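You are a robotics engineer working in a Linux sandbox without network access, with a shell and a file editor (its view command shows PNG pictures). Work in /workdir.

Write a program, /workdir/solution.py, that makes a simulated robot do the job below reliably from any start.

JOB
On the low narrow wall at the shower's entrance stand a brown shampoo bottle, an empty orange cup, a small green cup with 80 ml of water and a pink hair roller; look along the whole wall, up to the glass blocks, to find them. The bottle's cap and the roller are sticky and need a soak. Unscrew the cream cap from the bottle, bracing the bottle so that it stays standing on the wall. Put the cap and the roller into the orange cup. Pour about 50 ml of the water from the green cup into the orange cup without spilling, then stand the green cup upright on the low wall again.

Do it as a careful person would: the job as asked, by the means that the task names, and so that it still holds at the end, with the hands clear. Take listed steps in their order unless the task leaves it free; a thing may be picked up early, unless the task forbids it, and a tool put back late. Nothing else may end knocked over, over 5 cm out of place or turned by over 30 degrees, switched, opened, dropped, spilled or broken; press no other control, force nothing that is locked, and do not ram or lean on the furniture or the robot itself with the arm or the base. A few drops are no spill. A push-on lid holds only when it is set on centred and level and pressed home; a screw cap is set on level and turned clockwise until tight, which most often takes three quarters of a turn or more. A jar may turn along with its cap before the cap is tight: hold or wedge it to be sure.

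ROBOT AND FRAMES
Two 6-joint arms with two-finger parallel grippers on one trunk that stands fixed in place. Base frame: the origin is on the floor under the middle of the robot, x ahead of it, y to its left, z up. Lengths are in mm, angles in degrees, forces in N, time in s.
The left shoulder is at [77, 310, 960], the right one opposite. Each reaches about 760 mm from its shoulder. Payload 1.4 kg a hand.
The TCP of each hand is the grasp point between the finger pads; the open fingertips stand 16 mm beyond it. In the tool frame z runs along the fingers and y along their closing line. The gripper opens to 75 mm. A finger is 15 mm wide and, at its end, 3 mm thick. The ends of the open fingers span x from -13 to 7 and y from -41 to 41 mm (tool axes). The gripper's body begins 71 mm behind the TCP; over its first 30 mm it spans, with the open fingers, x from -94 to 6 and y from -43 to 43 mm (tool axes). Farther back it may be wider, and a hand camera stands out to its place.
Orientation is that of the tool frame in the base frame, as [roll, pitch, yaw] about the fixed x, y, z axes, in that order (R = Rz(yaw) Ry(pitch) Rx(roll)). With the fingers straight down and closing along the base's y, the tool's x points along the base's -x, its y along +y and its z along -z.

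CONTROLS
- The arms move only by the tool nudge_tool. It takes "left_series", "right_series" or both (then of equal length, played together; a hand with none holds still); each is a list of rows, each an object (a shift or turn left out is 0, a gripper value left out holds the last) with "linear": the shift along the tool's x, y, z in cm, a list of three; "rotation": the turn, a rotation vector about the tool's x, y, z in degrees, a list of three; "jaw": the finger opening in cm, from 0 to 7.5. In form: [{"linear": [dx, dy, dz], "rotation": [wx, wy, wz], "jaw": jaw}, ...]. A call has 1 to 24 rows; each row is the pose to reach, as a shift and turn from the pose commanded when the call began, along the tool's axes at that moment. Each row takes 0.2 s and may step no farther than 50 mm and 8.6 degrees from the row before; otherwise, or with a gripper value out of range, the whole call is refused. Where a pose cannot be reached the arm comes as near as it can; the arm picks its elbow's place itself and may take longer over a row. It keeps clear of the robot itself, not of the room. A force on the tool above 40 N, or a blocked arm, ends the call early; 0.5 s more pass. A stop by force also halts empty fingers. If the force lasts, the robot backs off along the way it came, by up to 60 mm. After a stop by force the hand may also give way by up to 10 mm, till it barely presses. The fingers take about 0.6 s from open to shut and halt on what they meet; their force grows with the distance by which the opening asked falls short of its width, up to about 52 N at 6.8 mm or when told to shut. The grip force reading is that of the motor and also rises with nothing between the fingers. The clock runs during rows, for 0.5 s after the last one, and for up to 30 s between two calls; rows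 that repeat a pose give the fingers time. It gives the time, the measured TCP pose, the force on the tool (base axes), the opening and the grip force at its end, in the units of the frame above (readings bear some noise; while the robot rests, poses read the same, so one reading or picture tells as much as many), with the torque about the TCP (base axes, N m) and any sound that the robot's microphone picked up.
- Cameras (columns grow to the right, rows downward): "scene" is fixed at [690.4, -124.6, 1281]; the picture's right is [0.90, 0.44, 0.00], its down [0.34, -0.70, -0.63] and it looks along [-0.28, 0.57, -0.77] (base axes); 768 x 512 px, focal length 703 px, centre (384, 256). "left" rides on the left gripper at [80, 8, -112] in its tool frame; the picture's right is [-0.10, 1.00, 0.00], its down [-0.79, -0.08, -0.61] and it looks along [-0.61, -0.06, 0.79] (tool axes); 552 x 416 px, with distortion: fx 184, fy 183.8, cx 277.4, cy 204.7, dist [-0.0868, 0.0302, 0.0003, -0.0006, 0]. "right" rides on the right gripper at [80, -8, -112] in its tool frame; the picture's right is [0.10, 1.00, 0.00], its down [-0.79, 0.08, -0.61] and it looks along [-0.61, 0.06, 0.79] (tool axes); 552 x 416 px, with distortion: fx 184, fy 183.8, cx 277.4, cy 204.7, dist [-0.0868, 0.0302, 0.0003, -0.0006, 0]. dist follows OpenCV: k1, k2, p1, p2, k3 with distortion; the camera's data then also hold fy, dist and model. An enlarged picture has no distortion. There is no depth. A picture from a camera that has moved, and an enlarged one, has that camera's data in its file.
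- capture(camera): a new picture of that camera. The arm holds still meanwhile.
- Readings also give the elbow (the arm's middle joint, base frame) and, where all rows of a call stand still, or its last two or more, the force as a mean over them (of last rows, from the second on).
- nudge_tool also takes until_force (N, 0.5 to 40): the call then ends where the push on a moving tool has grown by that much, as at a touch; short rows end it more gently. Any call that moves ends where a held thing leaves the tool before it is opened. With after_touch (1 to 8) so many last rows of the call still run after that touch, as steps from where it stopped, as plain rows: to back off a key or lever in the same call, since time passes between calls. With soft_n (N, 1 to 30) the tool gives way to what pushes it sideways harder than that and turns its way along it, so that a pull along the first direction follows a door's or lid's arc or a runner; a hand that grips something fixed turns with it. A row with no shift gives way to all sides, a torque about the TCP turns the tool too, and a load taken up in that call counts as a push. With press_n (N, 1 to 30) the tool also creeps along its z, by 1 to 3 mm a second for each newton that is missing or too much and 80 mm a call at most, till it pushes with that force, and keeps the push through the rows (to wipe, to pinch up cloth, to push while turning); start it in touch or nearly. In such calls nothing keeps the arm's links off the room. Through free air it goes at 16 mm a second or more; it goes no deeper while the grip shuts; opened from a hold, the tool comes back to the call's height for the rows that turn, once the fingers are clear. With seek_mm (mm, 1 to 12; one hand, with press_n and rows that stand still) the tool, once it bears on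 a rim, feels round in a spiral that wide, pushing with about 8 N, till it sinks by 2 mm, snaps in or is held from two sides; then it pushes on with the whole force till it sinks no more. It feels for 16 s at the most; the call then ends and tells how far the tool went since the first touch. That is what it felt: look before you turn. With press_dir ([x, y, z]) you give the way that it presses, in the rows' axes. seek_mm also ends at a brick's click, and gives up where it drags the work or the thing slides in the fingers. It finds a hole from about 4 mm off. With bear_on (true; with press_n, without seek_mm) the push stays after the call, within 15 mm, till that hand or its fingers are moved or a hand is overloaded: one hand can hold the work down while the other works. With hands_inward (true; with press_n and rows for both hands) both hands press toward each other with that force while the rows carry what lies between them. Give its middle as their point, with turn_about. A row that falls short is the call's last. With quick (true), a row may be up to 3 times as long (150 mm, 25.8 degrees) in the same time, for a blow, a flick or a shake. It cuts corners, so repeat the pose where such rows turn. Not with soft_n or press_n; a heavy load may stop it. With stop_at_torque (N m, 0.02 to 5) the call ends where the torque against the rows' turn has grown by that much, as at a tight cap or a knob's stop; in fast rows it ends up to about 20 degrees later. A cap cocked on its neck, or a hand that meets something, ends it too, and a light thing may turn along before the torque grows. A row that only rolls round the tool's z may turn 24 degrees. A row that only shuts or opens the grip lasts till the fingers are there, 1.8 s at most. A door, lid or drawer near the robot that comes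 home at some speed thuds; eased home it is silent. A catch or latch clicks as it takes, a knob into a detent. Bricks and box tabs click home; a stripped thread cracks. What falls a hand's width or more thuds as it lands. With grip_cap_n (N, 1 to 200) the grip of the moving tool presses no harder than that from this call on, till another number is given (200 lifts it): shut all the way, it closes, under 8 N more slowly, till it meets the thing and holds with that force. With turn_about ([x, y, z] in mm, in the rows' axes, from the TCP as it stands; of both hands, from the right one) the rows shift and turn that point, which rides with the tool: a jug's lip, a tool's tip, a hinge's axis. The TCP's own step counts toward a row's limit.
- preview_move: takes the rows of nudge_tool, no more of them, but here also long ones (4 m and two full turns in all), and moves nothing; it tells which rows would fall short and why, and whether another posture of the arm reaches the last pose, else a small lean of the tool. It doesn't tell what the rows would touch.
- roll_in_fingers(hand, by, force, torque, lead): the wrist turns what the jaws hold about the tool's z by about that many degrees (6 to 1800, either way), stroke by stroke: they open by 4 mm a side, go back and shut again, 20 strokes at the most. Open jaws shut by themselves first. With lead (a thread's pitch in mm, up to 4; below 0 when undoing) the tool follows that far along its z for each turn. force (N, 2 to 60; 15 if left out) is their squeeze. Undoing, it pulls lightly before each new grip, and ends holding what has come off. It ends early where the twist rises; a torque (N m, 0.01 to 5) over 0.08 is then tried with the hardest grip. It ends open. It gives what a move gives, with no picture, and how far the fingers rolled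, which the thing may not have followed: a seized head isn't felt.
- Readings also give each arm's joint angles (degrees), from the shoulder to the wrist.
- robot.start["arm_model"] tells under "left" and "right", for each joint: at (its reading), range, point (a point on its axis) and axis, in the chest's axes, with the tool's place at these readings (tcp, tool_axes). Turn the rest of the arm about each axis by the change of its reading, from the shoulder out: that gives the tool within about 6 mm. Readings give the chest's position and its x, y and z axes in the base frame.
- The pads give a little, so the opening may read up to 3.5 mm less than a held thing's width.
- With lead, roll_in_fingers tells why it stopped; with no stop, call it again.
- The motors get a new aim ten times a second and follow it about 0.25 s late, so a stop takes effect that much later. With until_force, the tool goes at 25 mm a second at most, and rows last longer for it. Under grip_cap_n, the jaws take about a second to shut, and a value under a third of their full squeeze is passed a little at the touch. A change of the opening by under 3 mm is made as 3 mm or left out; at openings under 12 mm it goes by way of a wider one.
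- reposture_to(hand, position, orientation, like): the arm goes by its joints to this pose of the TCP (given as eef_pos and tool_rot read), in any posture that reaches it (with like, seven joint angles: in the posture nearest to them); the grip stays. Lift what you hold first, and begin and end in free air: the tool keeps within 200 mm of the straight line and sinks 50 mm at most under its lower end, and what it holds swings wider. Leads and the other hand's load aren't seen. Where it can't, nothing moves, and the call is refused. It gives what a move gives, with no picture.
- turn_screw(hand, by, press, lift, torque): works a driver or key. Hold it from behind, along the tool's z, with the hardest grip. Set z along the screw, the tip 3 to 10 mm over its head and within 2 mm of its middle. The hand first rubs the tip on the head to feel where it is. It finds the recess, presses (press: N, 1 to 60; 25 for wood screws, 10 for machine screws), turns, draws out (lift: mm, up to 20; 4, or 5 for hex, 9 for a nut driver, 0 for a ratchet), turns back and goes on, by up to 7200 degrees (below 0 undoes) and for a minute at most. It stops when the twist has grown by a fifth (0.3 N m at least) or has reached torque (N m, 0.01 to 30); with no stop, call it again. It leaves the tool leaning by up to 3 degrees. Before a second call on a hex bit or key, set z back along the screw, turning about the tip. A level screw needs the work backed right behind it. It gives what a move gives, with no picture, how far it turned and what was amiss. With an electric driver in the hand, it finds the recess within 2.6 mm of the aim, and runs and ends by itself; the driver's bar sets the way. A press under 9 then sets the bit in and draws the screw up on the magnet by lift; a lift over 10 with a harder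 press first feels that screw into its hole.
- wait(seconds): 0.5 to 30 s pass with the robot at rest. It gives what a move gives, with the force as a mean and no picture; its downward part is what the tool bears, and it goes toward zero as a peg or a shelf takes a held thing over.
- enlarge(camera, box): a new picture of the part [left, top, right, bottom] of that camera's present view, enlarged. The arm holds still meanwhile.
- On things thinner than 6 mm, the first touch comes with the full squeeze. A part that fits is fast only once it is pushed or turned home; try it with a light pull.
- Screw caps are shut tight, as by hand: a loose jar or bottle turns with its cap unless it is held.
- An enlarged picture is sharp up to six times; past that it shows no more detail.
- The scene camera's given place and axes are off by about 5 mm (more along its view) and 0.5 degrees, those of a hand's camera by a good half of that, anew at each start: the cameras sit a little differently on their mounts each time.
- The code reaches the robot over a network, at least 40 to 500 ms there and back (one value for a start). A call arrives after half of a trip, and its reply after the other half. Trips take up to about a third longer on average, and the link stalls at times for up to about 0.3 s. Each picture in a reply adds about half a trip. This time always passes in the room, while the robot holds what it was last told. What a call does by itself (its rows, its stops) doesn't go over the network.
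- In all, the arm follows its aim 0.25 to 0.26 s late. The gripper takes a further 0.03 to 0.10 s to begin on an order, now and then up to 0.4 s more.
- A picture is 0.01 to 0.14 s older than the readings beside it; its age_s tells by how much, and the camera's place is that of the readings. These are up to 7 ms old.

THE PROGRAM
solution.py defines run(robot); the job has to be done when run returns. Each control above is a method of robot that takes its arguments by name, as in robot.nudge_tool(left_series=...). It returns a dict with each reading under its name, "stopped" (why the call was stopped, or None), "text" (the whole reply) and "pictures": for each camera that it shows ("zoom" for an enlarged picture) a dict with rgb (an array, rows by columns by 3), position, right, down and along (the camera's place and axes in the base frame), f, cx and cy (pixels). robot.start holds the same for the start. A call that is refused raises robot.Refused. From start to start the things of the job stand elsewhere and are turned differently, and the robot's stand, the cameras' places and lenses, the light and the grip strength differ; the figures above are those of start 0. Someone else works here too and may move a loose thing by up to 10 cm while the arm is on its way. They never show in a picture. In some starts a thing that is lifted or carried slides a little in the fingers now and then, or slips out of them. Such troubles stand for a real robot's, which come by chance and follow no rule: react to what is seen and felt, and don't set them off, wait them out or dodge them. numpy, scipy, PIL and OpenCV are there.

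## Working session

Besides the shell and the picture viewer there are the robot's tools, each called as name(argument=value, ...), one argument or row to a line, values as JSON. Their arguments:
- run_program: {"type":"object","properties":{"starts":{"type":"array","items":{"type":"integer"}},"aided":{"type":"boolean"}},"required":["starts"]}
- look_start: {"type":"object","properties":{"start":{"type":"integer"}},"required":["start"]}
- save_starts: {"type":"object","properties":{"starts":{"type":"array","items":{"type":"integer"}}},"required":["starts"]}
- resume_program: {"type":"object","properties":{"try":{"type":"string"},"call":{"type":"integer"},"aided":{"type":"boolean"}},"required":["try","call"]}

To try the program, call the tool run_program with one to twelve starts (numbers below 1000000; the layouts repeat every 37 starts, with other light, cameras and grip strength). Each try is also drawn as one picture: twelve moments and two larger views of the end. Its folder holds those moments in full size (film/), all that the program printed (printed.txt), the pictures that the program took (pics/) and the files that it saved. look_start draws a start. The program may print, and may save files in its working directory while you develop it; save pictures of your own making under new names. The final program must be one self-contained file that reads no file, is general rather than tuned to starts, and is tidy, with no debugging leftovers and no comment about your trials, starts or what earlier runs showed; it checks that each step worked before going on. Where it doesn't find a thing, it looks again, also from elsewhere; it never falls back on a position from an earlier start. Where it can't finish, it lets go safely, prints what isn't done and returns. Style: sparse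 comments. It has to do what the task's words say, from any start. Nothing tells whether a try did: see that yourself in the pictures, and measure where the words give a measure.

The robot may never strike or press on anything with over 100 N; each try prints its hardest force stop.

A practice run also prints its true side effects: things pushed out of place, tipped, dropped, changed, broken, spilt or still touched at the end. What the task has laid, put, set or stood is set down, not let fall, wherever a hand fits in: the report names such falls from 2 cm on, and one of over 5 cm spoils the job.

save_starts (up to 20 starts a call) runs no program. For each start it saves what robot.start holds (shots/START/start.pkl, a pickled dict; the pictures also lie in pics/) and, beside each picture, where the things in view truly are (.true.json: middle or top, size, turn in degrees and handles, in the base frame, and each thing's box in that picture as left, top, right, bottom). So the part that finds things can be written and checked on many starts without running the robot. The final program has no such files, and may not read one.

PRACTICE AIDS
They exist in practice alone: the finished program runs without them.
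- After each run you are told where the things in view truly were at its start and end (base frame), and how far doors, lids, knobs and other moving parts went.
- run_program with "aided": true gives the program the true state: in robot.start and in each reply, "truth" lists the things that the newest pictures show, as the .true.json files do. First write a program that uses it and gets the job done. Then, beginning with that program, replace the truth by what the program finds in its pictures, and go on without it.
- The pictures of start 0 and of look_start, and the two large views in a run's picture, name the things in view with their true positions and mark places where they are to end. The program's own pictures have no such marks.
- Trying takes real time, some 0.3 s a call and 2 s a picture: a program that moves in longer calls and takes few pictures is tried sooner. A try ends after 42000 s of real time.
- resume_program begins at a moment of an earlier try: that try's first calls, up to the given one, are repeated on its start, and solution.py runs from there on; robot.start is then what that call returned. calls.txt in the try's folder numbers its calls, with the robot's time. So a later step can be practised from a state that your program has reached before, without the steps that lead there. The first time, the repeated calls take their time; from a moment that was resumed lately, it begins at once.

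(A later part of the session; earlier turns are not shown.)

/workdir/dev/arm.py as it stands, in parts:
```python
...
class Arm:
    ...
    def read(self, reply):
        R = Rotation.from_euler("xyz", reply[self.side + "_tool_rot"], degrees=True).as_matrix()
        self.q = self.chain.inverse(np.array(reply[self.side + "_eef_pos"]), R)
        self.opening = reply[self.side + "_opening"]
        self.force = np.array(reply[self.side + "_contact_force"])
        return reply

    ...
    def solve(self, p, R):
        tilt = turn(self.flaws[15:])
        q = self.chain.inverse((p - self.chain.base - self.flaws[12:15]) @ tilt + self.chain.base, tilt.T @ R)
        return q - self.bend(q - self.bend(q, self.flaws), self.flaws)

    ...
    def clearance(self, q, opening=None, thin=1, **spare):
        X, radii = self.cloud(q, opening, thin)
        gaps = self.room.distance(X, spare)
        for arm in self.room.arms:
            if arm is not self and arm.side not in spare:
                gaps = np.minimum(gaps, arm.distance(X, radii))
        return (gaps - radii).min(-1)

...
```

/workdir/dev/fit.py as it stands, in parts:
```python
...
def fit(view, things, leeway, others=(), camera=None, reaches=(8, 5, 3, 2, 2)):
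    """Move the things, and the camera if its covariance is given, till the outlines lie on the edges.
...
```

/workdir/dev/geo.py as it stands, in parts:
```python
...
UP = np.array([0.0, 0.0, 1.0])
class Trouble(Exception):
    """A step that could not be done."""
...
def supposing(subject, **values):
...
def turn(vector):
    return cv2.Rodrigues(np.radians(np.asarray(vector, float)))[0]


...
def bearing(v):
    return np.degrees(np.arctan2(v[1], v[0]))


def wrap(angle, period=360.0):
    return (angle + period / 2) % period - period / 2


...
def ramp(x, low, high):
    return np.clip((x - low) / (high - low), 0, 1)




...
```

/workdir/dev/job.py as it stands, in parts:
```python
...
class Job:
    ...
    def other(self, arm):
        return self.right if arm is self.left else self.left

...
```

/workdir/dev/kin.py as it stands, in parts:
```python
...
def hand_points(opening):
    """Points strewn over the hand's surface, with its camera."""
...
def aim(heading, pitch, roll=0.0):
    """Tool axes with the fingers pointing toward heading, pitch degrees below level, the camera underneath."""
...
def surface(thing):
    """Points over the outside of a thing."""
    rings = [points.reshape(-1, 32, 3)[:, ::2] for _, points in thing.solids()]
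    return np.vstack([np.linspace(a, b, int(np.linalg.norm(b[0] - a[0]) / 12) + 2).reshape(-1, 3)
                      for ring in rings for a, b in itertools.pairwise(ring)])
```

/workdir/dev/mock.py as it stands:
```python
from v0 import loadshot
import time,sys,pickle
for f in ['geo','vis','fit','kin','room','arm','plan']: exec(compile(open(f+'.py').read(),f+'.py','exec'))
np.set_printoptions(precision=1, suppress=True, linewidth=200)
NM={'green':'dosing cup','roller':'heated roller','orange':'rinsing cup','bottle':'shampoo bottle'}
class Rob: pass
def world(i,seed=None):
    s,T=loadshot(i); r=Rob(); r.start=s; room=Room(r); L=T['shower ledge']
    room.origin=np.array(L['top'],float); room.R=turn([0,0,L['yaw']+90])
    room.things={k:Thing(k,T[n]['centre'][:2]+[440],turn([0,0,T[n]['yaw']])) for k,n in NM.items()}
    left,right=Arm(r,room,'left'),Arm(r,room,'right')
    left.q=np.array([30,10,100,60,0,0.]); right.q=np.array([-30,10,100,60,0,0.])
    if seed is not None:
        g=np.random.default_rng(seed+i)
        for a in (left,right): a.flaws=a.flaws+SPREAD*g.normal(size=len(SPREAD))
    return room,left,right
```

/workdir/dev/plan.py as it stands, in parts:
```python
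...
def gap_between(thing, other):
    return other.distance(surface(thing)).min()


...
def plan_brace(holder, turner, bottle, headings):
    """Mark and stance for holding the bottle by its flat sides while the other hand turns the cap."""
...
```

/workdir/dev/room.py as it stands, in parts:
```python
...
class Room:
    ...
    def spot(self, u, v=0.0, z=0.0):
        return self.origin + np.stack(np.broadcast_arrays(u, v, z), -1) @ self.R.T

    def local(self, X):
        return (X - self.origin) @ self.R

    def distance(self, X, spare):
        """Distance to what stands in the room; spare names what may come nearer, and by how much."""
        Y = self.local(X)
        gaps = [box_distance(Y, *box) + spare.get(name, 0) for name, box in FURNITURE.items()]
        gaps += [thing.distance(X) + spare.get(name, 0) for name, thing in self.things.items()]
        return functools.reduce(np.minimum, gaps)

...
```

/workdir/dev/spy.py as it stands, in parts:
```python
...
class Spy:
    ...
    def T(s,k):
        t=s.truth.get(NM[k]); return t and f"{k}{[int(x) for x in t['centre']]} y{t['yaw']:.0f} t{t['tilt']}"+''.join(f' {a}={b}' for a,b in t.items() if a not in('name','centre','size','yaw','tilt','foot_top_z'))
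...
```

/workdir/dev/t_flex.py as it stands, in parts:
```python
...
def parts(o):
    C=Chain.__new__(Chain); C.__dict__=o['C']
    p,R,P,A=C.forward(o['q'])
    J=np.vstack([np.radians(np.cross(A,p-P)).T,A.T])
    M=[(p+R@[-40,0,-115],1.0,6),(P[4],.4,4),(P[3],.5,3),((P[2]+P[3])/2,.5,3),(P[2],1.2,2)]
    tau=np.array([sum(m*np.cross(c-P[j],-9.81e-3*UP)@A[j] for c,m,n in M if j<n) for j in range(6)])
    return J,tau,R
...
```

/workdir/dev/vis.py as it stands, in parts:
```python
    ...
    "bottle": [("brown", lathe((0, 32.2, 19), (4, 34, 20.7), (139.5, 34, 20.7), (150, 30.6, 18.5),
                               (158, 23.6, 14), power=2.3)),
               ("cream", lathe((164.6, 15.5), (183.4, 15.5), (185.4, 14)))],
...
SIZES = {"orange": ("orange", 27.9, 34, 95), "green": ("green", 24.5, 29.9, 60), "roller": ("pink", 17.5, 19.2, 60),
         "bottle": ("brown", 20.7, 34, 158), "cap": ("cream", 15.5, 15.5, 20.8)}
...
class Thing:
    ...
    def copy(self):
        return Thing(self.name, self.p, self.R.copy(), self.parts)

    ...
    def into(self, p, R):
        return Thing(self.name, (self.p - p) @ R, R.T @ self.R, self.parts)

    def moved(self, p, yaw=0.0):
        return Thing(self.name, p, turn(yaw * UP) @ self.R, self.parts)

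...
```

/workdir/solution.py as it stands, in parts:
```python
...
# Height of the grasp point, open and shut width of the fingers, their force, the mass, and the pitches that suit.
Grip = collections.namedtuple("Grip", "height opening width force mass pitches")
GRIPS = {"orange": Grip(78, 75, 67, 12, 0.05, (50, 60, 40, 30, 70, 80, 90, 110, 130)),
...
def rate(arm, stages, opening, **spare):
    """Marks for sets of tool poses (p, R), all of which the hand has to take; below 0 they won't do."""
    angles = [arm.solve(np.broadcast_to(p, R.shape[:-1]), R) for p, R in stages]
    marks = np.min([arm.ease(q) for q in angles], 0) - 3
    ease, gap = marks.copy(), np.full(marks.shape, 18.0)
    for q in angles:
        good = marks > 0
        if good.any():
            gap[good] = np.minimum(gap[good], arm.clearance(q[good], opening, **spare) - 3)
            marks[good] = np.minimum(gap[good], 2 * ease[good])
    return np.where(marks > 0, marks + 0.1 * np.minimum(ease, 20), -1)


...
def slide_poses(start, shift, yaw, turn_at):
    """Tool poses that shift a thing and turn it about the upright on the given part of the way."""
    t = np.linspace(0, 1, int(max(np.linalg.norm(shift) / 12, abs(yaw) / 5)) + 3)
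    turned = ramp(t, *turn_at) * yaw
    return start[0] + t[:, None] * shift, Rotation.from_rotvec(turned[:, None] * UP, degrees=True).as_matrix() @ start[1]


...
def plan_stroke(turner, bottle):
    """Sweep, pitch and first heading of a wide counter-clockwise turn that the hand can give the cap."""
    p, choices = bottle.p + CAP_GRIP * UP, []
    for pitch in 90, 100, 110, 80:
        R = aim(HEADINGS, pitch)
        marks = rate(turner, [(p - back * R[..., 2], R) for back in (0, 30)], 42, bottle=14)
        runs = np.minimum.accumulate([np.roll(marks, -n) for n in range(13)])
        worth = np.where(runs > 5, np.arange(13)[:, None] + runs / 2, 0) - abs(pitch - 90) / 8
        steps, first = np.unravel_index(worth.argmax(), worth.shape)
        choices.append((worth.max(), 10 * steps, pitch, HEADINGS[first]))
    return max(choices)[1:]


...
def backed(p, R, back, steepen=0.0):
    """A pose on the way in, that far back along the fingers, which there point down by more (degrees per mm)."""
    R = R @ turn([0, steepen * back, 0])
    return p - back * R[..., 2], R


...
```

View /workdir/runs/011_start29/pics/162_zoom.png

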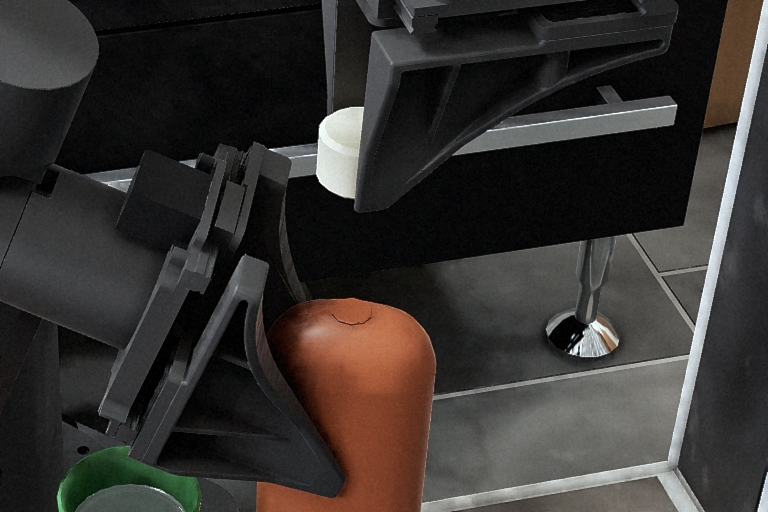

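View /workdir/runs/011_start29/pics/163_zoom.png

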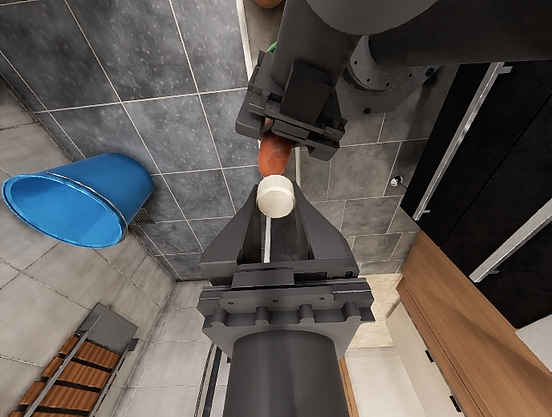

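```bash
cd /workdir/dev; cat > t_lay.py <<'EOF'
from mock import *
for i in range(37):
    room,L,Rr=world(i); T=dict(room.things); b=T['bottle']
    def best(things):
        out=[]
        with supposing(room,things=things):
            for u in range(180,-200,-15):
                bb=b.moved(room.spot(u,8))
                if np.linalg.norm((bb.p-Rr.chain.base)[:2])>680: continue
                if any(gap_between(bb,t)<0 for k,t in things.items()): continue
                r=plan_brace(Rr,L,bb,bearing(bb.p-Rr.chain.base)+np.arange(-30,31,6))
                if r: out.append(u)
                if len(out)>1: break
        return out
    print(i,room.origin[:2].round(),round(bearing(room.R[:,0])),' '.join(f'{k[0]}{room.local(T[k].p)[:2].round().astype(int).tolist()}' for k in ('roller','orange','green','bottle')),'yaw',round(wrap(bearing(b.R[:,0]),180)),'free',best({}),'all',best({k:t for k,t in T.items() if k!='bottle'}),'nogreen',best({k:t for k,t in T.items() if k in('roller','orange')}),flush=True)
EOF
time python3 t_lay.py
```

```text
0 [516. 304.] 45 r[-197, 20] o[-127, 0] g[-15, -11] b[210, 15] yaw -44 free [-90, -105] all [] nogreen []
1 [350. 180.] 90 r[-194, -4] o[-104, 2] g[-12, 0] b[86, -1] yaw 63 free [105, 90] all [90, 75] nogreen [90, 75]
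2 [350. 230.] 90 r[-181, 7] o[-83, -3] g[28, -9] b[195, -6] yaw -52 free [45, 30] all [-180] nogreen [45, 30]
3 [350. 230.] 90 r[-221, 0] o[-142, 4] g[11, 16] b[191, 5] yaw 70 free [45, 30] all [-60, -75] nogreen [45, 30]
4 [350. 130.] 90 r[-136, -21] o[-40, -7] g[46, 0] b[121, -10] yaw -18 free [135, 120] all [135, 120] nogreen [135, 120]
5 [350. 130.] 90 r[-187, 15] o[-30, -10] g[85, -12] b[176, 8] yaw 69 free [135, 120] all [] nogreen [135, 120]
6 [350. 180.] 90 r[-161, 12] o[-11, -14] g[76, 0] b[171, -10] yaw -68 free [105, 90] all [-75, -90] nogreen [105, 90]
7 [350. 130.] 90 r[-228, 21] o[-13, 15] g[71, -12] b[161, 5] yaw 21 free [135, 120] all [135, 120] nogreen [135, 120]
8 [350. 180.] 90 r[-118, -1] o[-23, 6] g[65, 0] b[157, -1] yaw -37 free [105, 90] all [] nogreen [90, 75]
9 [350. 180.] 90 r[-126, -16] o[-34, 0] g[52, 5] b[207, 11] yaw 71 free [105, 90] all [] nogreen [90, 75]
10 [350. 180.] 90 r[-228, -6] o[-61, 1] g[56, -2] b[162, -3] yaw -88 free [105, 90] all [-135] nogreen [90, 75]
11 [350. 180.] 90 r[-132, -20] o[-29, 2] g[58, 11] b[195, 7] yaw -70 free [105, 90] all [] nogreen [90, 75]
12 [350. 180.] 90 r[-125, -15] o[-47, 0] g[78, -12] b[154, 4] yaw 3 free [105, 90] all [15, -15] nogreen [90, 75]
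13 [300. 180.] 90 r[-217, 3] o[-127, 0] g[12, -4] b[109, 11] yaw 71 free [105, 90] all [105, -60] nogreen [105, -15]
14 [350. 230.] 90 r[-204, -2] o[-130, -4] g[-34, 5] b[168, -19] yaw -87 free [45, 30] all [45, 30] nogreen [45, 30]
15 [350. 180.] 90 r[-148, -4] o[-52, 5] g[40, 0] b[121, 3] yaw -69 free [105, 90] all [] nogreen [90, 75]
16 [410. -84.] 45 r[-146, -16] o[-68, 1] g[88, -13] b[188, -1] yaw 78 free [120, 105] all [] nogreen [120, 105]
17 [516. 304.] 45 r[-190, -8] o[-61, -7] g[47, -15] b[177, 19] yaw 33 free [-90, -105] all [-135] nogreen [-135]
18 [ 374. -120.] 45 r[-158, 15] o[-69, 6] g[42, -11] b[158, 10] yaw 53 free [165, 150] all [165, 150] nogreen [165, 150]
19 [350. 180.] 90 r[-217, -14] o[-88, 7] g[41, 11] b[166, 11] yaw 11 free [105, 90] all [-15, -30] nogreen [90, 75]
20 [ 374. -120.] 45 r[-174, 11] o[-30, 2] g[95, -9] b[205, -23] yaw 53 free [165, 150] all [165] nogreen [165, 150]
21 [350. 130.] 90 r[-118, -15] o[-46, 0] g[50, -5] b[152, 5] yaw 58 free [135, 120] all [135, 120] nogreen [135, 120]
22 [350. 180.] 90 r[-180, 2] o[-54, 0] g[86, 11] b[180, 7] yaw 61 free [105, 90] all [15] nogreen [90, 75]
23 [350. 180.] 90 r[-222, 26] o[-131, 5] g[-29, 9] b[76, 20] yaw 86 free [105, 90] all [105, 90] nogreen [105, 90]
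24 [350. 180.] 90 r[-118, -11] o[-49, 0] g[71, -2] b[185, 6] yaw -72 free [105, 90] all [] nogreen [90, 75]
25 [350. 230.] 90 r[-181, 21] o[-91, 1] g[23, -14] b[165, 7] yaw -88 free [45, 30] all [] nogreen [45, 30]
26 [ 374. -120.] 45 r[-132, -16] o[-30, 8] g[70, -1] b[151, 8] yaw 27 free [165, 150] all [165, 150] nogreen [165, 150]
27 [350. 180.] 90 r[-223, -18] o[-79, 4] g[15, 7] b[131, 11] yaw -39 free [105, 90] all [90, 75] nogreen [90, 75]
28 [350. 180.] 90 r[-236, 0] o[-159, 5] g[-17, -9] b[146, 16] yaw -81 free [105, 90] all [105, 90] nogreen [105, 90]
29 [350.  80.] 90 r[-194, -10] o[-114, 4] g[-17, 17] b[126, -13] yaw 75 free [135, 120] all [135, 120] nogreen [135, 120]
30 [350. 230.] 90 r[-186, 20] o[-91, 0] g[51, -3] b[152, -2] yaw 28 free [45, 30] all [-15, -30] nogreen [45, 30]
31 [350. 180.] 90 r[-211, -18] o[-38, -5] g[66, 15] b[176, -16] yaw 82 free [105, 90] all [-105, -120] nogreen [90, 75]
32 [350. 180.] 90 r[-200, -5] o[-109, 0] g[-21, 2] b[116, 12] yaw 11 free [105, 90] all [90, 75] nogreen [90, 75]
33 [410. -84.] 45 r[-111, -15] o[4, 9] g[115, -16] b[210, 18] yaw 46 free [120, 105] all [] nogreen [120, 105]
34 [350.  80.] 90 r[-156, -5] o[-83, -9] g[26, 11] b[209, -9] yaw 21 free [135, 120] all [135, 120] nogreen [135, 120]
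35 [350.  80.] 90 r[-193, 21] o[-45, 10] g[80, -7] b[189, -8] yaw -12 free [135, 120] all [150, 135] nogreen [150, 135]
36 [350. 230.] 90 r[-108, -6] o[-38, 3] g[98, 8] b[181, 9] yaw 43 free [45, 30] all [30, -165] nogreen [45, 30]
real	0m54.609s
user	0m53.160s
sys	0m0.848s
```

```bash
cd /workdir/dev; cp plan.py old/plan1.py; cp job.py old/job1.py; cat > plan.py <<'EOF'


HEADINGS = np.arange(0.0, 360, 10)
CAP_FOOT = 164.6
CAP_GRIP = 182.0
HOVER = 6.0
STEEPEN = 0.4

# Ways to hold the bottle, the firmest first: pitch, height, and how far the grasp point stays short of its axis.
STANCES = ((10, 95, 14), (10, 110, 20), (15, 95, 20), (20, 80, 20), (15, 110, 22), (20, 95, 24), (15, 122, 27),
           (20, 110, 27), (20, 120, 28), (22, 126, 30))

# Height of the grasp point, open and shut width of the fingers, their force, the mass, and the pitches that suit.
Grip = collections.namedtuple("Grip", "height opening width force mass pitches")
PITCHES = (90, 80, 100, 70, 110, 60, 120, 50, 130, 40, 30)
GRIPS = {"orange": Grip(80, 75, 66, 12, 0.05, PITCHES), "green": Grip(46, 75, 58, 20, 0.1, PITCHES),
         "bottle": Grip(180, 52, 31, 45, 0.28, PITCHES[:-1]), "open bottle": Grip(132, 60, 41, 25, 0.28, PITCHES),
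         "roller": Grip(62, 58, 37, 15, 0.02, (90, 82, 98, 74, 106)), "cap": Grip(21, 50, 31, 20, 0.0, PITCHES[:5])}

Shift = collections.namedtuple("Shift", "mark arm goal heading pitch yaw lift turn_at")


def grip_of(thing):
    return GRIPS["open bottle" if thing.name == "bottle" and len(thing.parts) == 1 else thing.name]


def among(room, *things):
    return supposing(room, things={**room.things, **{thing.name: thing for thing in things}})


def without(room, name):
    return supposing(room, things={key: thing for key, thing in room.things.items() if key != name})


def alone(arm):
    return supposing(arm.room, arms=[arm])


def holding(arm, thing, pitch, heading=0.0):
    grip = grip_of(thing)
    return supposing(arm, held=thing.into(thing.p + grip.height * UP, aim(heading, pitch)), opening=grip.width)


def backed(p, R, back, steepen=0.0):
    """A pose on the way in, that far back along the fingers, which there point down by more (degrees per mm)."""
    R = R @ turn([0, steepen * back, 0])
    return p - back * R[..., 2], R


def rate(arm, stages, opening, **spare):
    """Marks for sets of tool poses (p, R), all of which the hand has to take; below 0 they won't do."""
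    angles = [arm.solve(np.broadcast_to(p, R.shape[:-1]), R) for p, R in stages]
    marks = np.min([arm.ease(q) for q in angles], 0) - 3
    ease, gap = marks.copy(), np.full(marks.shape, 18.0)
    for q in angles:
        good = marks > 0
        if good.any():
            gap[good] = np.minimum(gap[good], arm.clearance(q[good], opening, **spare) - 3)
            marks[good] = np.minimum(gap[good], 2 * ease[good])
    return np.where(marks > 0, marks + 0.1 * np.minimum(ease, 20), -1)


def rate_grasps(arm, thing, headings, pitch):
    grip, R = grip_of(thing), aim(headings, pitch)
    p = thing.p + grip.height * UP
    with among(arm.room, thing), supposing(arm, held=None), alone(arm):
        return rate(arm, [backed(p, R, back) for back in (0, 25, 55)] + [(p + 25 * UP, R)], grip.opening,
                    **{thing.name: 14}, wall=8 * (thing.name == "cap"))


def shift_poses(start, shift, yaw, turn_at):
    """Tool poses that shift a thing and turn it about the upright on the given part of the way."""
    t = np.linspace(0, 1, int(max(np.linalg.norm(shift) / 12, abs(yaw) / 5)) + 3)
    turned = ramp(t, *turn_at) * yaw
    return start[0] + t[:, None] * shift, Rotation.from_rotvec(turned[:, None] * UP, degrees=True).as_matrix() @ start[1]


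def in_between(room, thing, goal):
    ends = sorted([room.along(thing), room.along(goal)])
    return [other for other in room.things.values() if other.name != thing.name and ends[0] < room.along(other) < ends[1]]


def plan_shift(room, goal, yaws):
    """The best way to take a thing to its goal, as low over the wall as may be, turning it by one of the yaws."""
    thing = room.things[goal.name]
    grip, choices = grip_of(thing), []
    headings = bearing(thing.R[:, 0]) + np.array([0, 180]) if grip is GRIPS["open bottle"] else HEADINGS
    lift = max([HOVER] + [SIZES[other.name][3] + 15 for other in in_between(room, thing, goal)])
    for arm, pitch in itertools.product(room.arms, grip.pitches):
        first = rate_grasps(arm, thing, headings, pitch)
        for yaw in yaws if first.max() > 0 else ():
            good = headings[first > 0]
            marks = np.minimum(first[first > 0], rate_grasps(arm, thing.moved(goal.p, yaw), good + yaw, pitch))
            choices += [Shift(mark - abs(pitch - 90) / 20 - abs(yaw) / 40, arm, goal, heading, pitch, yaw, lift, None)
                        for mark, heading in zip(marks, good) if mark > 0]
    for choice in sorted(choices, key=lambda choice: -choice.mark)[:25]:
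        arm, start = choice.arm, (thing.p + (grip.height + lift) * UP, aim(choice.heading, choice.pitch))
        for turn_at in (0, 1), (0.5, 1), (0, 0.5), (0.3, 0.7):
            p, R = shift_poses(start, goal.p - thing.p, choice.yaw, turn_at)
            drops = np.arange(0, lift - HOVER, 15)[:, None] * UP
            path = arm.solve(np.vstack([p, p[0] - drops, p[-1] - drops]), np.vstack([R, R[[0] * len(drops)], R[[-1] * len(drops)]]))
            with without(room, thing.name), holding(arm, thing, choice.pitch, choice.heading), alone(arm):
                if arm.ease(path).min() > 2 and arm.clearance(path, wall=10).min() > 3:
                    return choice._replace(turn_at=turn_at)
    return None


def make_room(room, site, gap, before):
    """New places that leave a gap round the site, with so many things on the side of the wall's free end."""
    others = sorted((thing for thing in room.things.values() if thing.name != site.name), key=room.along)
    goals = []
    for side, row in (-1, others[:before][::-1]), (1, others[before:]):
        edge = np.max(side * room.local(surface(site))[:, 0]) + (gap if side < 0 else 14)
        for thing in row:
            u = edge + SIZES[thing.name][2]
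            if side * room.along(thing) > u - 5:
                break
            if u > (225 if side < 0 else 205):
                return None
            goals.insert(0, thing.moved(room.spot(side * u, -4)))
            edge = u + SIZES[thing.name][2] + 14
    return goals


def plan_shifts(room, goals, yaws):
    """Shifts to all the goals, one after the other; yaws are those of the last. None if one can't be done."""
    shifts = []
    for goal in goals:
        free = {"green": (0, -40, 40), "roller": (0, -40, 40)}.get(goal.name, (0,))
        with among(room, *goals[:len(shifts)]):
            shifts.append(plan_shift(room, goal, yaws if goal is goals[-1] else free))
        if shifts[-1] is None:
            return None
    return shifts


def plan_stroke(turner, bottle):
    """Sweep, pitch and first heading of a wide counter-clockwise turn that the hand can give the cap."""
    p, choices = bottle.p + CAP_GRIP * UP, []
    for pitch in 90, 100, 110, 80:
        marks = rate(turner, [backed(p, aim(HEADINGS, pitch), back) for back in (0, 30)], 42, bottle=14)
        runs = np.minimum.accumulate([np.roll(marks, -n) for n in range(13)])
        worth = np.where(runs > 5, np.arange(13)[:, None] + runs / 2, 0) - abs(pitch - 90) / 8
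        steps, first = np.unravel_index(worth.argmax(), worth.shape)
        choices.append((worth.max(), 10 * steps, pitch, HEADINGS[first]))
    return max(choices)[1:]


def brace_pose(bottle, heading, pitch, height, short):
    p = bottle.p + np.multiply.outer(height, UP) - aim(heading, 0)[..., 2] * np.asarray(short)[..., None]
    return p, aim(heading, pitch)


def plan_brace(holder, turner, bottle, headings, least):
    """A stance for holding the bottle by its flat sides while the other hand turns the cap, or None."""
    choices = np.array([(heading, *stance) for stance in STANCES for heading in headings])
    p, R = brace_pose(bottle, *choices.T)
    with without(holder.room, "bottle"), alone(holder):
        marks = rate(holder, [backed(p, R, back, STEEPEN) for back in (0, 25, 55)], 62)
    order = np.argsort(np.arange(len(marks)) // len(headings) / 2 - np.minimum(marks, 10))
    for k in order[marks[order] > least][:4]:
        placed = bottle.moved(bottle.p, wrap(choices[k, 0] - bearing(bottle.R[:, 0]), 180))
        with supposing(holder, q=holder.solve(p[k], R[k]), opening=40), among(holder.room, placed):
            if plan_stroke(turner, placed)[0] >= 45 + 4 * least:
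                return tuple(choices[k])
    return None


def plan_opening(room, homes):
    """The shifts, as few and short as may be, that let both hands at the bottle; then the holder and its stance."""
    bottle, choices = room.things["bottle"], []
    for holder, turner in room.arms, room.arms[::-1]:
        heading = bearing(bottle.p - holder.chain.base)
        stance = plan_brace(holder, turner, bottle, [heading + wrap(bearing(bottle.R[:, 0]) - heading, 180)], 1)
        if stance:
            return [], holder, stance
        for u, gap, before in itertools.product(range(-200, 200, 12), (14, 35, 60, 95), range(4)):
            site = bottle.moved(room.spot(u, 4))
            offset = (site.p - holder.chain.base)[:2]
            site = site.moved(site.p, wrap(bearing(offset) - bearing(site.R[:, 0]), 180))
            goals = make_room(room, site, gap, before) if 400 < np.linalg.norm(offset) < 690 else None
            if goals is not None:
                with among(room, *goals):
                    cost = 5 * len(in_between(room, bottle, site))
                for goal in goals + [site]:
                    away = np.linalg.norm(goal.p - homes.get(goal.name, goal).p)
                    cost += 1 + (away > 30) + np.linalg.norm(goal.p - room.things[goal.name].p) / 200
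                choices += [(cost + extra, least, holder, turner, goals, site) for least, extra in ((7, 0), (3.5, 2))]
    tried = set()
    for _, least, holder, turner, goals, site in sorted(choices, key=lambda choice: choice[0]):
        key = least, holder.side, np.array([thing.p for thing in goals + [site]]).tobytes()
        if key in tried:
            continue
        tried.add(key)
        with among(room, *goals):
            stance = plan_brace(holder, turner, site, bearing(site.p - holder.chain.base) + np.arange(-25, 26, 5), least)
        yaw = stance and wrap(stance[0] - bearing(bottle.R[:, 0]), 180)
        shifts = stance and plan_shifts(room, goals + [site], [yaw])
        if shifts:
            return shifts, holder, stance
    raise Trouble("there is no place where both hands get at the bottle")


def plan_return(room, home):
    """Shifts that bring a thing back, as near to its old place and bearing as the hand gets."""
    thing = room.things[home.name]
    u, v, _ = room.local(home.p)
    yaw = wrap(bearing(home.R[:, 0]) - bearing(thing.R[:, 0]))
    choices = []
    for short, off in itertools.product((0, 14, 26, 36), (0, -12, 12, -20, 20)):
        site = thing.moved(room.spot(u - short * np.sign(u - room.along(thing)), np.clip(v, -6, 6)), yaw + off)
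        goals = make_room(room, site, 14, sum(room.along(other) < u for other in room.things.values() if other is not thing))
        shifts = goals is not None and plan_shifts(room, goals + [site], [yaw + off])
        if shifts:
            marks = min(min(shift.mark for shift in shifts), 8) - short / 10 - abs(off) / 6 - 3 * len(goals)
            choices.append((marks, len(choices), shifts))
            if marks > 6:
                break
    if not choices:
        raise Trouble(f"there is no way to put the {home.name} back")
    return max(choices)[2]


def plan_dip(arm, cup, floor, pitches):
    """Mark and tool pose that bring the held thing as near to the floor (mm above the cup's foot) as the fingers fit."""
    opening, heights, choices = arm.opening + 7, np.arange(150, 50, -2.0), []
    held = surface(arm.held)
    points = np.vstack([hand_points(5 * round(opening / 5)), held])
    for pitch, aside in itertools.product(pitches, (0, -4, -8, -12)):
        R, p = aim(0, pitch), heights[:, None] * UP + [aside, 0, 0]
        fits = (cup.distance(cup.p + p[:, None] + points @ R.T).min(1) > 2.5) & (heights + (held @ R[2]).min() > floor)
        height = heights[max(np.argmin(np.r_[fits, False]) - 1, 0)]
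        choices.append((height + (held @ R[2]).min() - floor - aside / 4, pitch, aside, height))
    plans = []
    for pitch in pitches:
        fall, _, aside, height = min(choice for choice in choices if choice[1] == pitch)
        p, R = cup.p + height * UP + aside * aim(HEADINGS, 0)[..., 2], aim(HEADINGS, pitch)
        with without(arm.room, cup.name), alone(arm):
            marks = rate(arm, [(p + rise * UP, R) for rise in (0, 35, 70)], opening)
        swing = np.abs(arm.solve(p, R) - arm.q).sum(1)
        plans += [(min(marks[k], 12) - fall / 2 - swing[k] / 100, p[k], R[k]) for k in np.flatnonzero(marks > 0)]
    return sorted(plans, key=lambda plan: -plan[0])


def water(level, tilt=0.0):
    """Millilitres in the green cup under a level that, with the cup tilted, meets its lowest side at that height."""
    z = np.arange(2.25, 60, 0.5)
    radius = 23.3 + 0.09 * z
    reach = 23.3 + 0.09 * level - (level - z) / np.tan(np.radians(tilt + 1e-6))
    angle = 2 * np.arccos(np.clip(reach / radius, -1, 1))
    return np.sum(radius ** 2 * (angle - np.sin(angle))) / 4000


def tilt_to_keep(volume):
    return next((tilt for tilt in np.arange(0, 88, 0.25) if water(60, tilt) <= volume), 88.0)


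def pour_poses(held, cup, R, toward, tilts, flow):
    """Tool poses that tip the held cup from upright (R) with its lip just over the other cup's rim."""
    lip = held.p + 60 * held.R[:, 2] + 29.9 * toward @ R
    inset = np.interp(tilts, (0, flow - 6), (-8, 17))
    slope = np.radians(tilts + 5)
    rise = np.maximum((inset * np.cos(slope) + 5) / np.sin(slope), np.interp(tilts, (0, 60), (20, 8)))
    turns = Rotation.from_rotvec(tilts[:, None] * np.cross(UP, toward), degrees=True).as_matrix() @ R
    return cup.p + (95 + np.minimum(rise, 68))[:, None] * UP + (inset - 34)[:, None] * toward - turns @ lip, turns


def best_grasp(arm, thing, pitch, next_heading):
    marks = rate_grasps(arm, thing, HEADINGS, pitch)
    marks = np.where(marks > 0, np.minimum(marks, 12) - np.abs(wrap(HEADINGS - next_heading)) / 40, -99)
    return marks.max(), HEADINGS[marks.argmax()]


def plan_pour(room, flow, tilt):
    """Arm, heading and pitch for taking the green cup; the heading for pouring, and 0 to tip ahead or 180 back."""
    green, cup, choices = room.things["green"], room.things["orange"], []
    tilts = np.linspace(0, tilt + 3, 7)
    for arm, pitch in itertools.product(room.arms, PITCHES):
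        if rate_grasps(arm, green, HEADINGS, pitch).max() < 0:
            continue
        for way in 0, 180:
            with without(room, "green"), holding(arm, green, pitch), alone(arm):
                poses = [pour_poses(arm.held, cup, aim(heading, pitch), aim(heading + way, 0)[:, 2], tilts, flow)
                         for heading in HEADINGS]
                marks = rate(arm, zip(*(np.swapaxes(part, 0, 1) for part in zip(*poses))), None, orange=10)
            for k in np.argsort(-marks)[:3]:
                mark, heading = best_grasp(arm, green, pitch, HEADINGS[k])
                if marks[k] > 0 and mark > -99:
                    choices.append((mark + min(marks[k], 12), arm, heading, pitch, HEADINGS[k], way))
    if not choices:
        raise Trouble("there is no room to pour")
    return max(choices, key=lambda choice: choice[0])[1:]


def plan_drop(room, name, floor):
    """Arm, heading and pitch for taking a thing so that it can be lowered into the orange cup."""
    thing, choices = room.things[name], []
    for arm, pitch in itertools.product(room.arms, GRIPS[name].pitches):
        if rate_grasps(arm, thing, HEADINGS, pitch).max() > 0:
            with without(room, name), holding(arm, thing, pitch):
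                dips = plan_dip(arm, room.things["orange"], floor, [pitch])
            for dip, _, R in dips[:4]:
                mark, heading = best_grasp(arm, thing, pitch, bearing(R[:, 1]) - 90)
                choices.append((mark + dip, arm, heading, pitch))
    if not choices:
        raise Trouble(f"no hand reaches both the {name} and the orange cup")
    return max(choices, key=lambda choice: choice[0])[1:]
EOF
python3 - <<'EOF'
s=open('room.py').read()
s=s.replace('''    def distance(self, X, spare):''','''    def along(self, thing):
        return self.local(thing.p)[0]

    def distance(self, X, spare):''')
open('room.py','w').write(s)
s=open('arm.py').read()
s=s.replace("if arm is not self and arm.side not in spare:","if arm is not self:")
open('arm.py','w').write(s)
s=open('vis.py').read()
s=s.replace("(158, 23.6, 14), power=2.3)","(158, 23.6, 14), (162, 14, 9), power=2.3)")
open('vis.py','w').write(s)
EOF
cat > t_all.py <<'EOF'
from mock import *
def show(room,s):
    t=room.things[s.goal.name]
    print(f'   {s.arm.side[0]} {t.name} {room.along(t):.0f}->{room.along(s.goal):.0f} h{s.heading:.0f} p{s.pitch} yaw{s.yaw:.0f} lift{s.lift:.0f} m{s.mark:.1f}',end=';')
    room.things[t.name]=t.moved(s.goal.p,s.yaw)
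for i in (map(int,sys.argv[1:]) if sys.argv[1:] else range(37)):
    room,L,Rr=world(i); homes={k:room.things[k] for k in('bottle','orange')}; t0=time.time()
    print(i,end='')
    try:
        shifts,holder,stance=plan_opening(room,homes)
        for s in shifts: show(room,s)
        print(' BRACE',holder.side[0],np.round(stance),len(plan_opening(room,homes)[0]),f'{time.time()-t0:.1f}s')
        b=room.things['bottle']; b.parts=b.parts[:1]; turner=L if holder is Rr else Rr
        with supposing(turner,held=Thing('cap',[0,0,17.4],aim(0,90).T),opening=30):
            d=plan_dip(turner,room.things['orange'],2,(90,80,70,60,50,100))
        print('   dip',d and (round(d[0][0],1),round(d[0][1][2]-440),round(np.degrees(np.arcsin(-d[0][2][2,2])))),end='')
        for k in homes:
            t=room.things[k]
            if np.linalg.norm(t.p-homes[k].p)>30 or abs(wrap(bearing(t.R[:,0])-bearing(homes[k].R[:,0])))>18:
                for s in plan_return(room,homes[k]): show(room,s)
                t=room.things[k]; print(f' off {np.linalg.norm(t.p-homes[k].p):.0f} {wrap(bearing(t.R[:,0])-bearing(homes[k].R[:,0])):.0f}',end='')
        a,*r=plan_drop(room,'roller',23); print('\n   roller',a.side[0],*r,end=''); del room.things['roller']
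        a,*r=plan_pour(room,35,68); print(' pour',a.side[0],*r,f'{time.time()-t0:.1f}s',flush=True)
    except Trouble as e: print(' TROUBLE',e,f'{time.time()-t0:.1f}s',flush=True)
EOF
timeout 550 python3 t_all.py 29 2 36 0 16
```

```text
29 BRACE r [ 75.  22. 126.  30.] 0 0.7s
   dip (np.float64(-21.0), 86, 60)
   roller r 90.0 74 pour r 100.0 80 100.0 180 4.0s
2   l roller -181->-193 h220 p90 yaw0 lift6 m19.8;   l orange -83->-126 h230 p90 yaw0 lift6 m16.6;   l green 28->-48 h80 p90 yaw0 lift6 m19.8;   l bottle 195->28 h300 p130 yaw-60 lift6 m15.8; BRACE r [ 68.  22. 126.  30.] 0 3.1s
   dip (np.float64(-21.2), 86, 60)   l bottle 28->195 h248 p130 yaw60 lift6 m12.1; off 0 0   l green -48->-5 h80 p90 yaw0 lift6 m19.8;   l orange -126->-83 h230 p90 yaw0 lift6 m16.6; off 0 0
   roller l 330.0 74 pour l 60.0 80 60.0 0 36.1s
36   l roller -108->-193 h250 p90 yaw0 lift6 m19.7;   l orange -38->-126 h60 p90 yaw0 lift6 m16.6;   l green 98->-48 h310 p80 yaw-40 lift6 m7.5;   l bottle 181->28 h340 p100 yaw25 lift6 m18.5; BRACE r [ 68.  22. 126.  30.] 0 2.5s
   dip (np.float64(-21.2), 86, 60)   l bottle 28->155 h68 p60 yaw-25 lift6 m10.2; off 26 0 TROUBLE there is no way to put the orange back 27.1s
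0   l green -15->31 h0 p70 yaw0 lift6 m18.3;   l orange -127->-47 h260 p90 yaw0 lift6 m16.4;   l bottle 210->-128 h40 p40 yaw-66 lift110 m6.4; BRACE r [ 70.  20. 120.  28.] 0 8.1s
   dip (np.float64(-21.2), 86, 60) TROUBLE there is no way to put the bottle back 12.1s
16   r green 88->47 h10 p40 yaw-40 lift6 m10.5;   r bottle 188->112 h30 p40 yaw42 lift6 m16.5; BRACE l [-60.  15.  95.  20.] 0 7.5s
   dip (np.float64(-21.2), 86, 60)   l bottle 112->152 h-60 p70 yaw-22 lift6 m1.4; off 36 20
   roller r 50.0 74 pour r 300.0 80 300.0 0 12.6s
```

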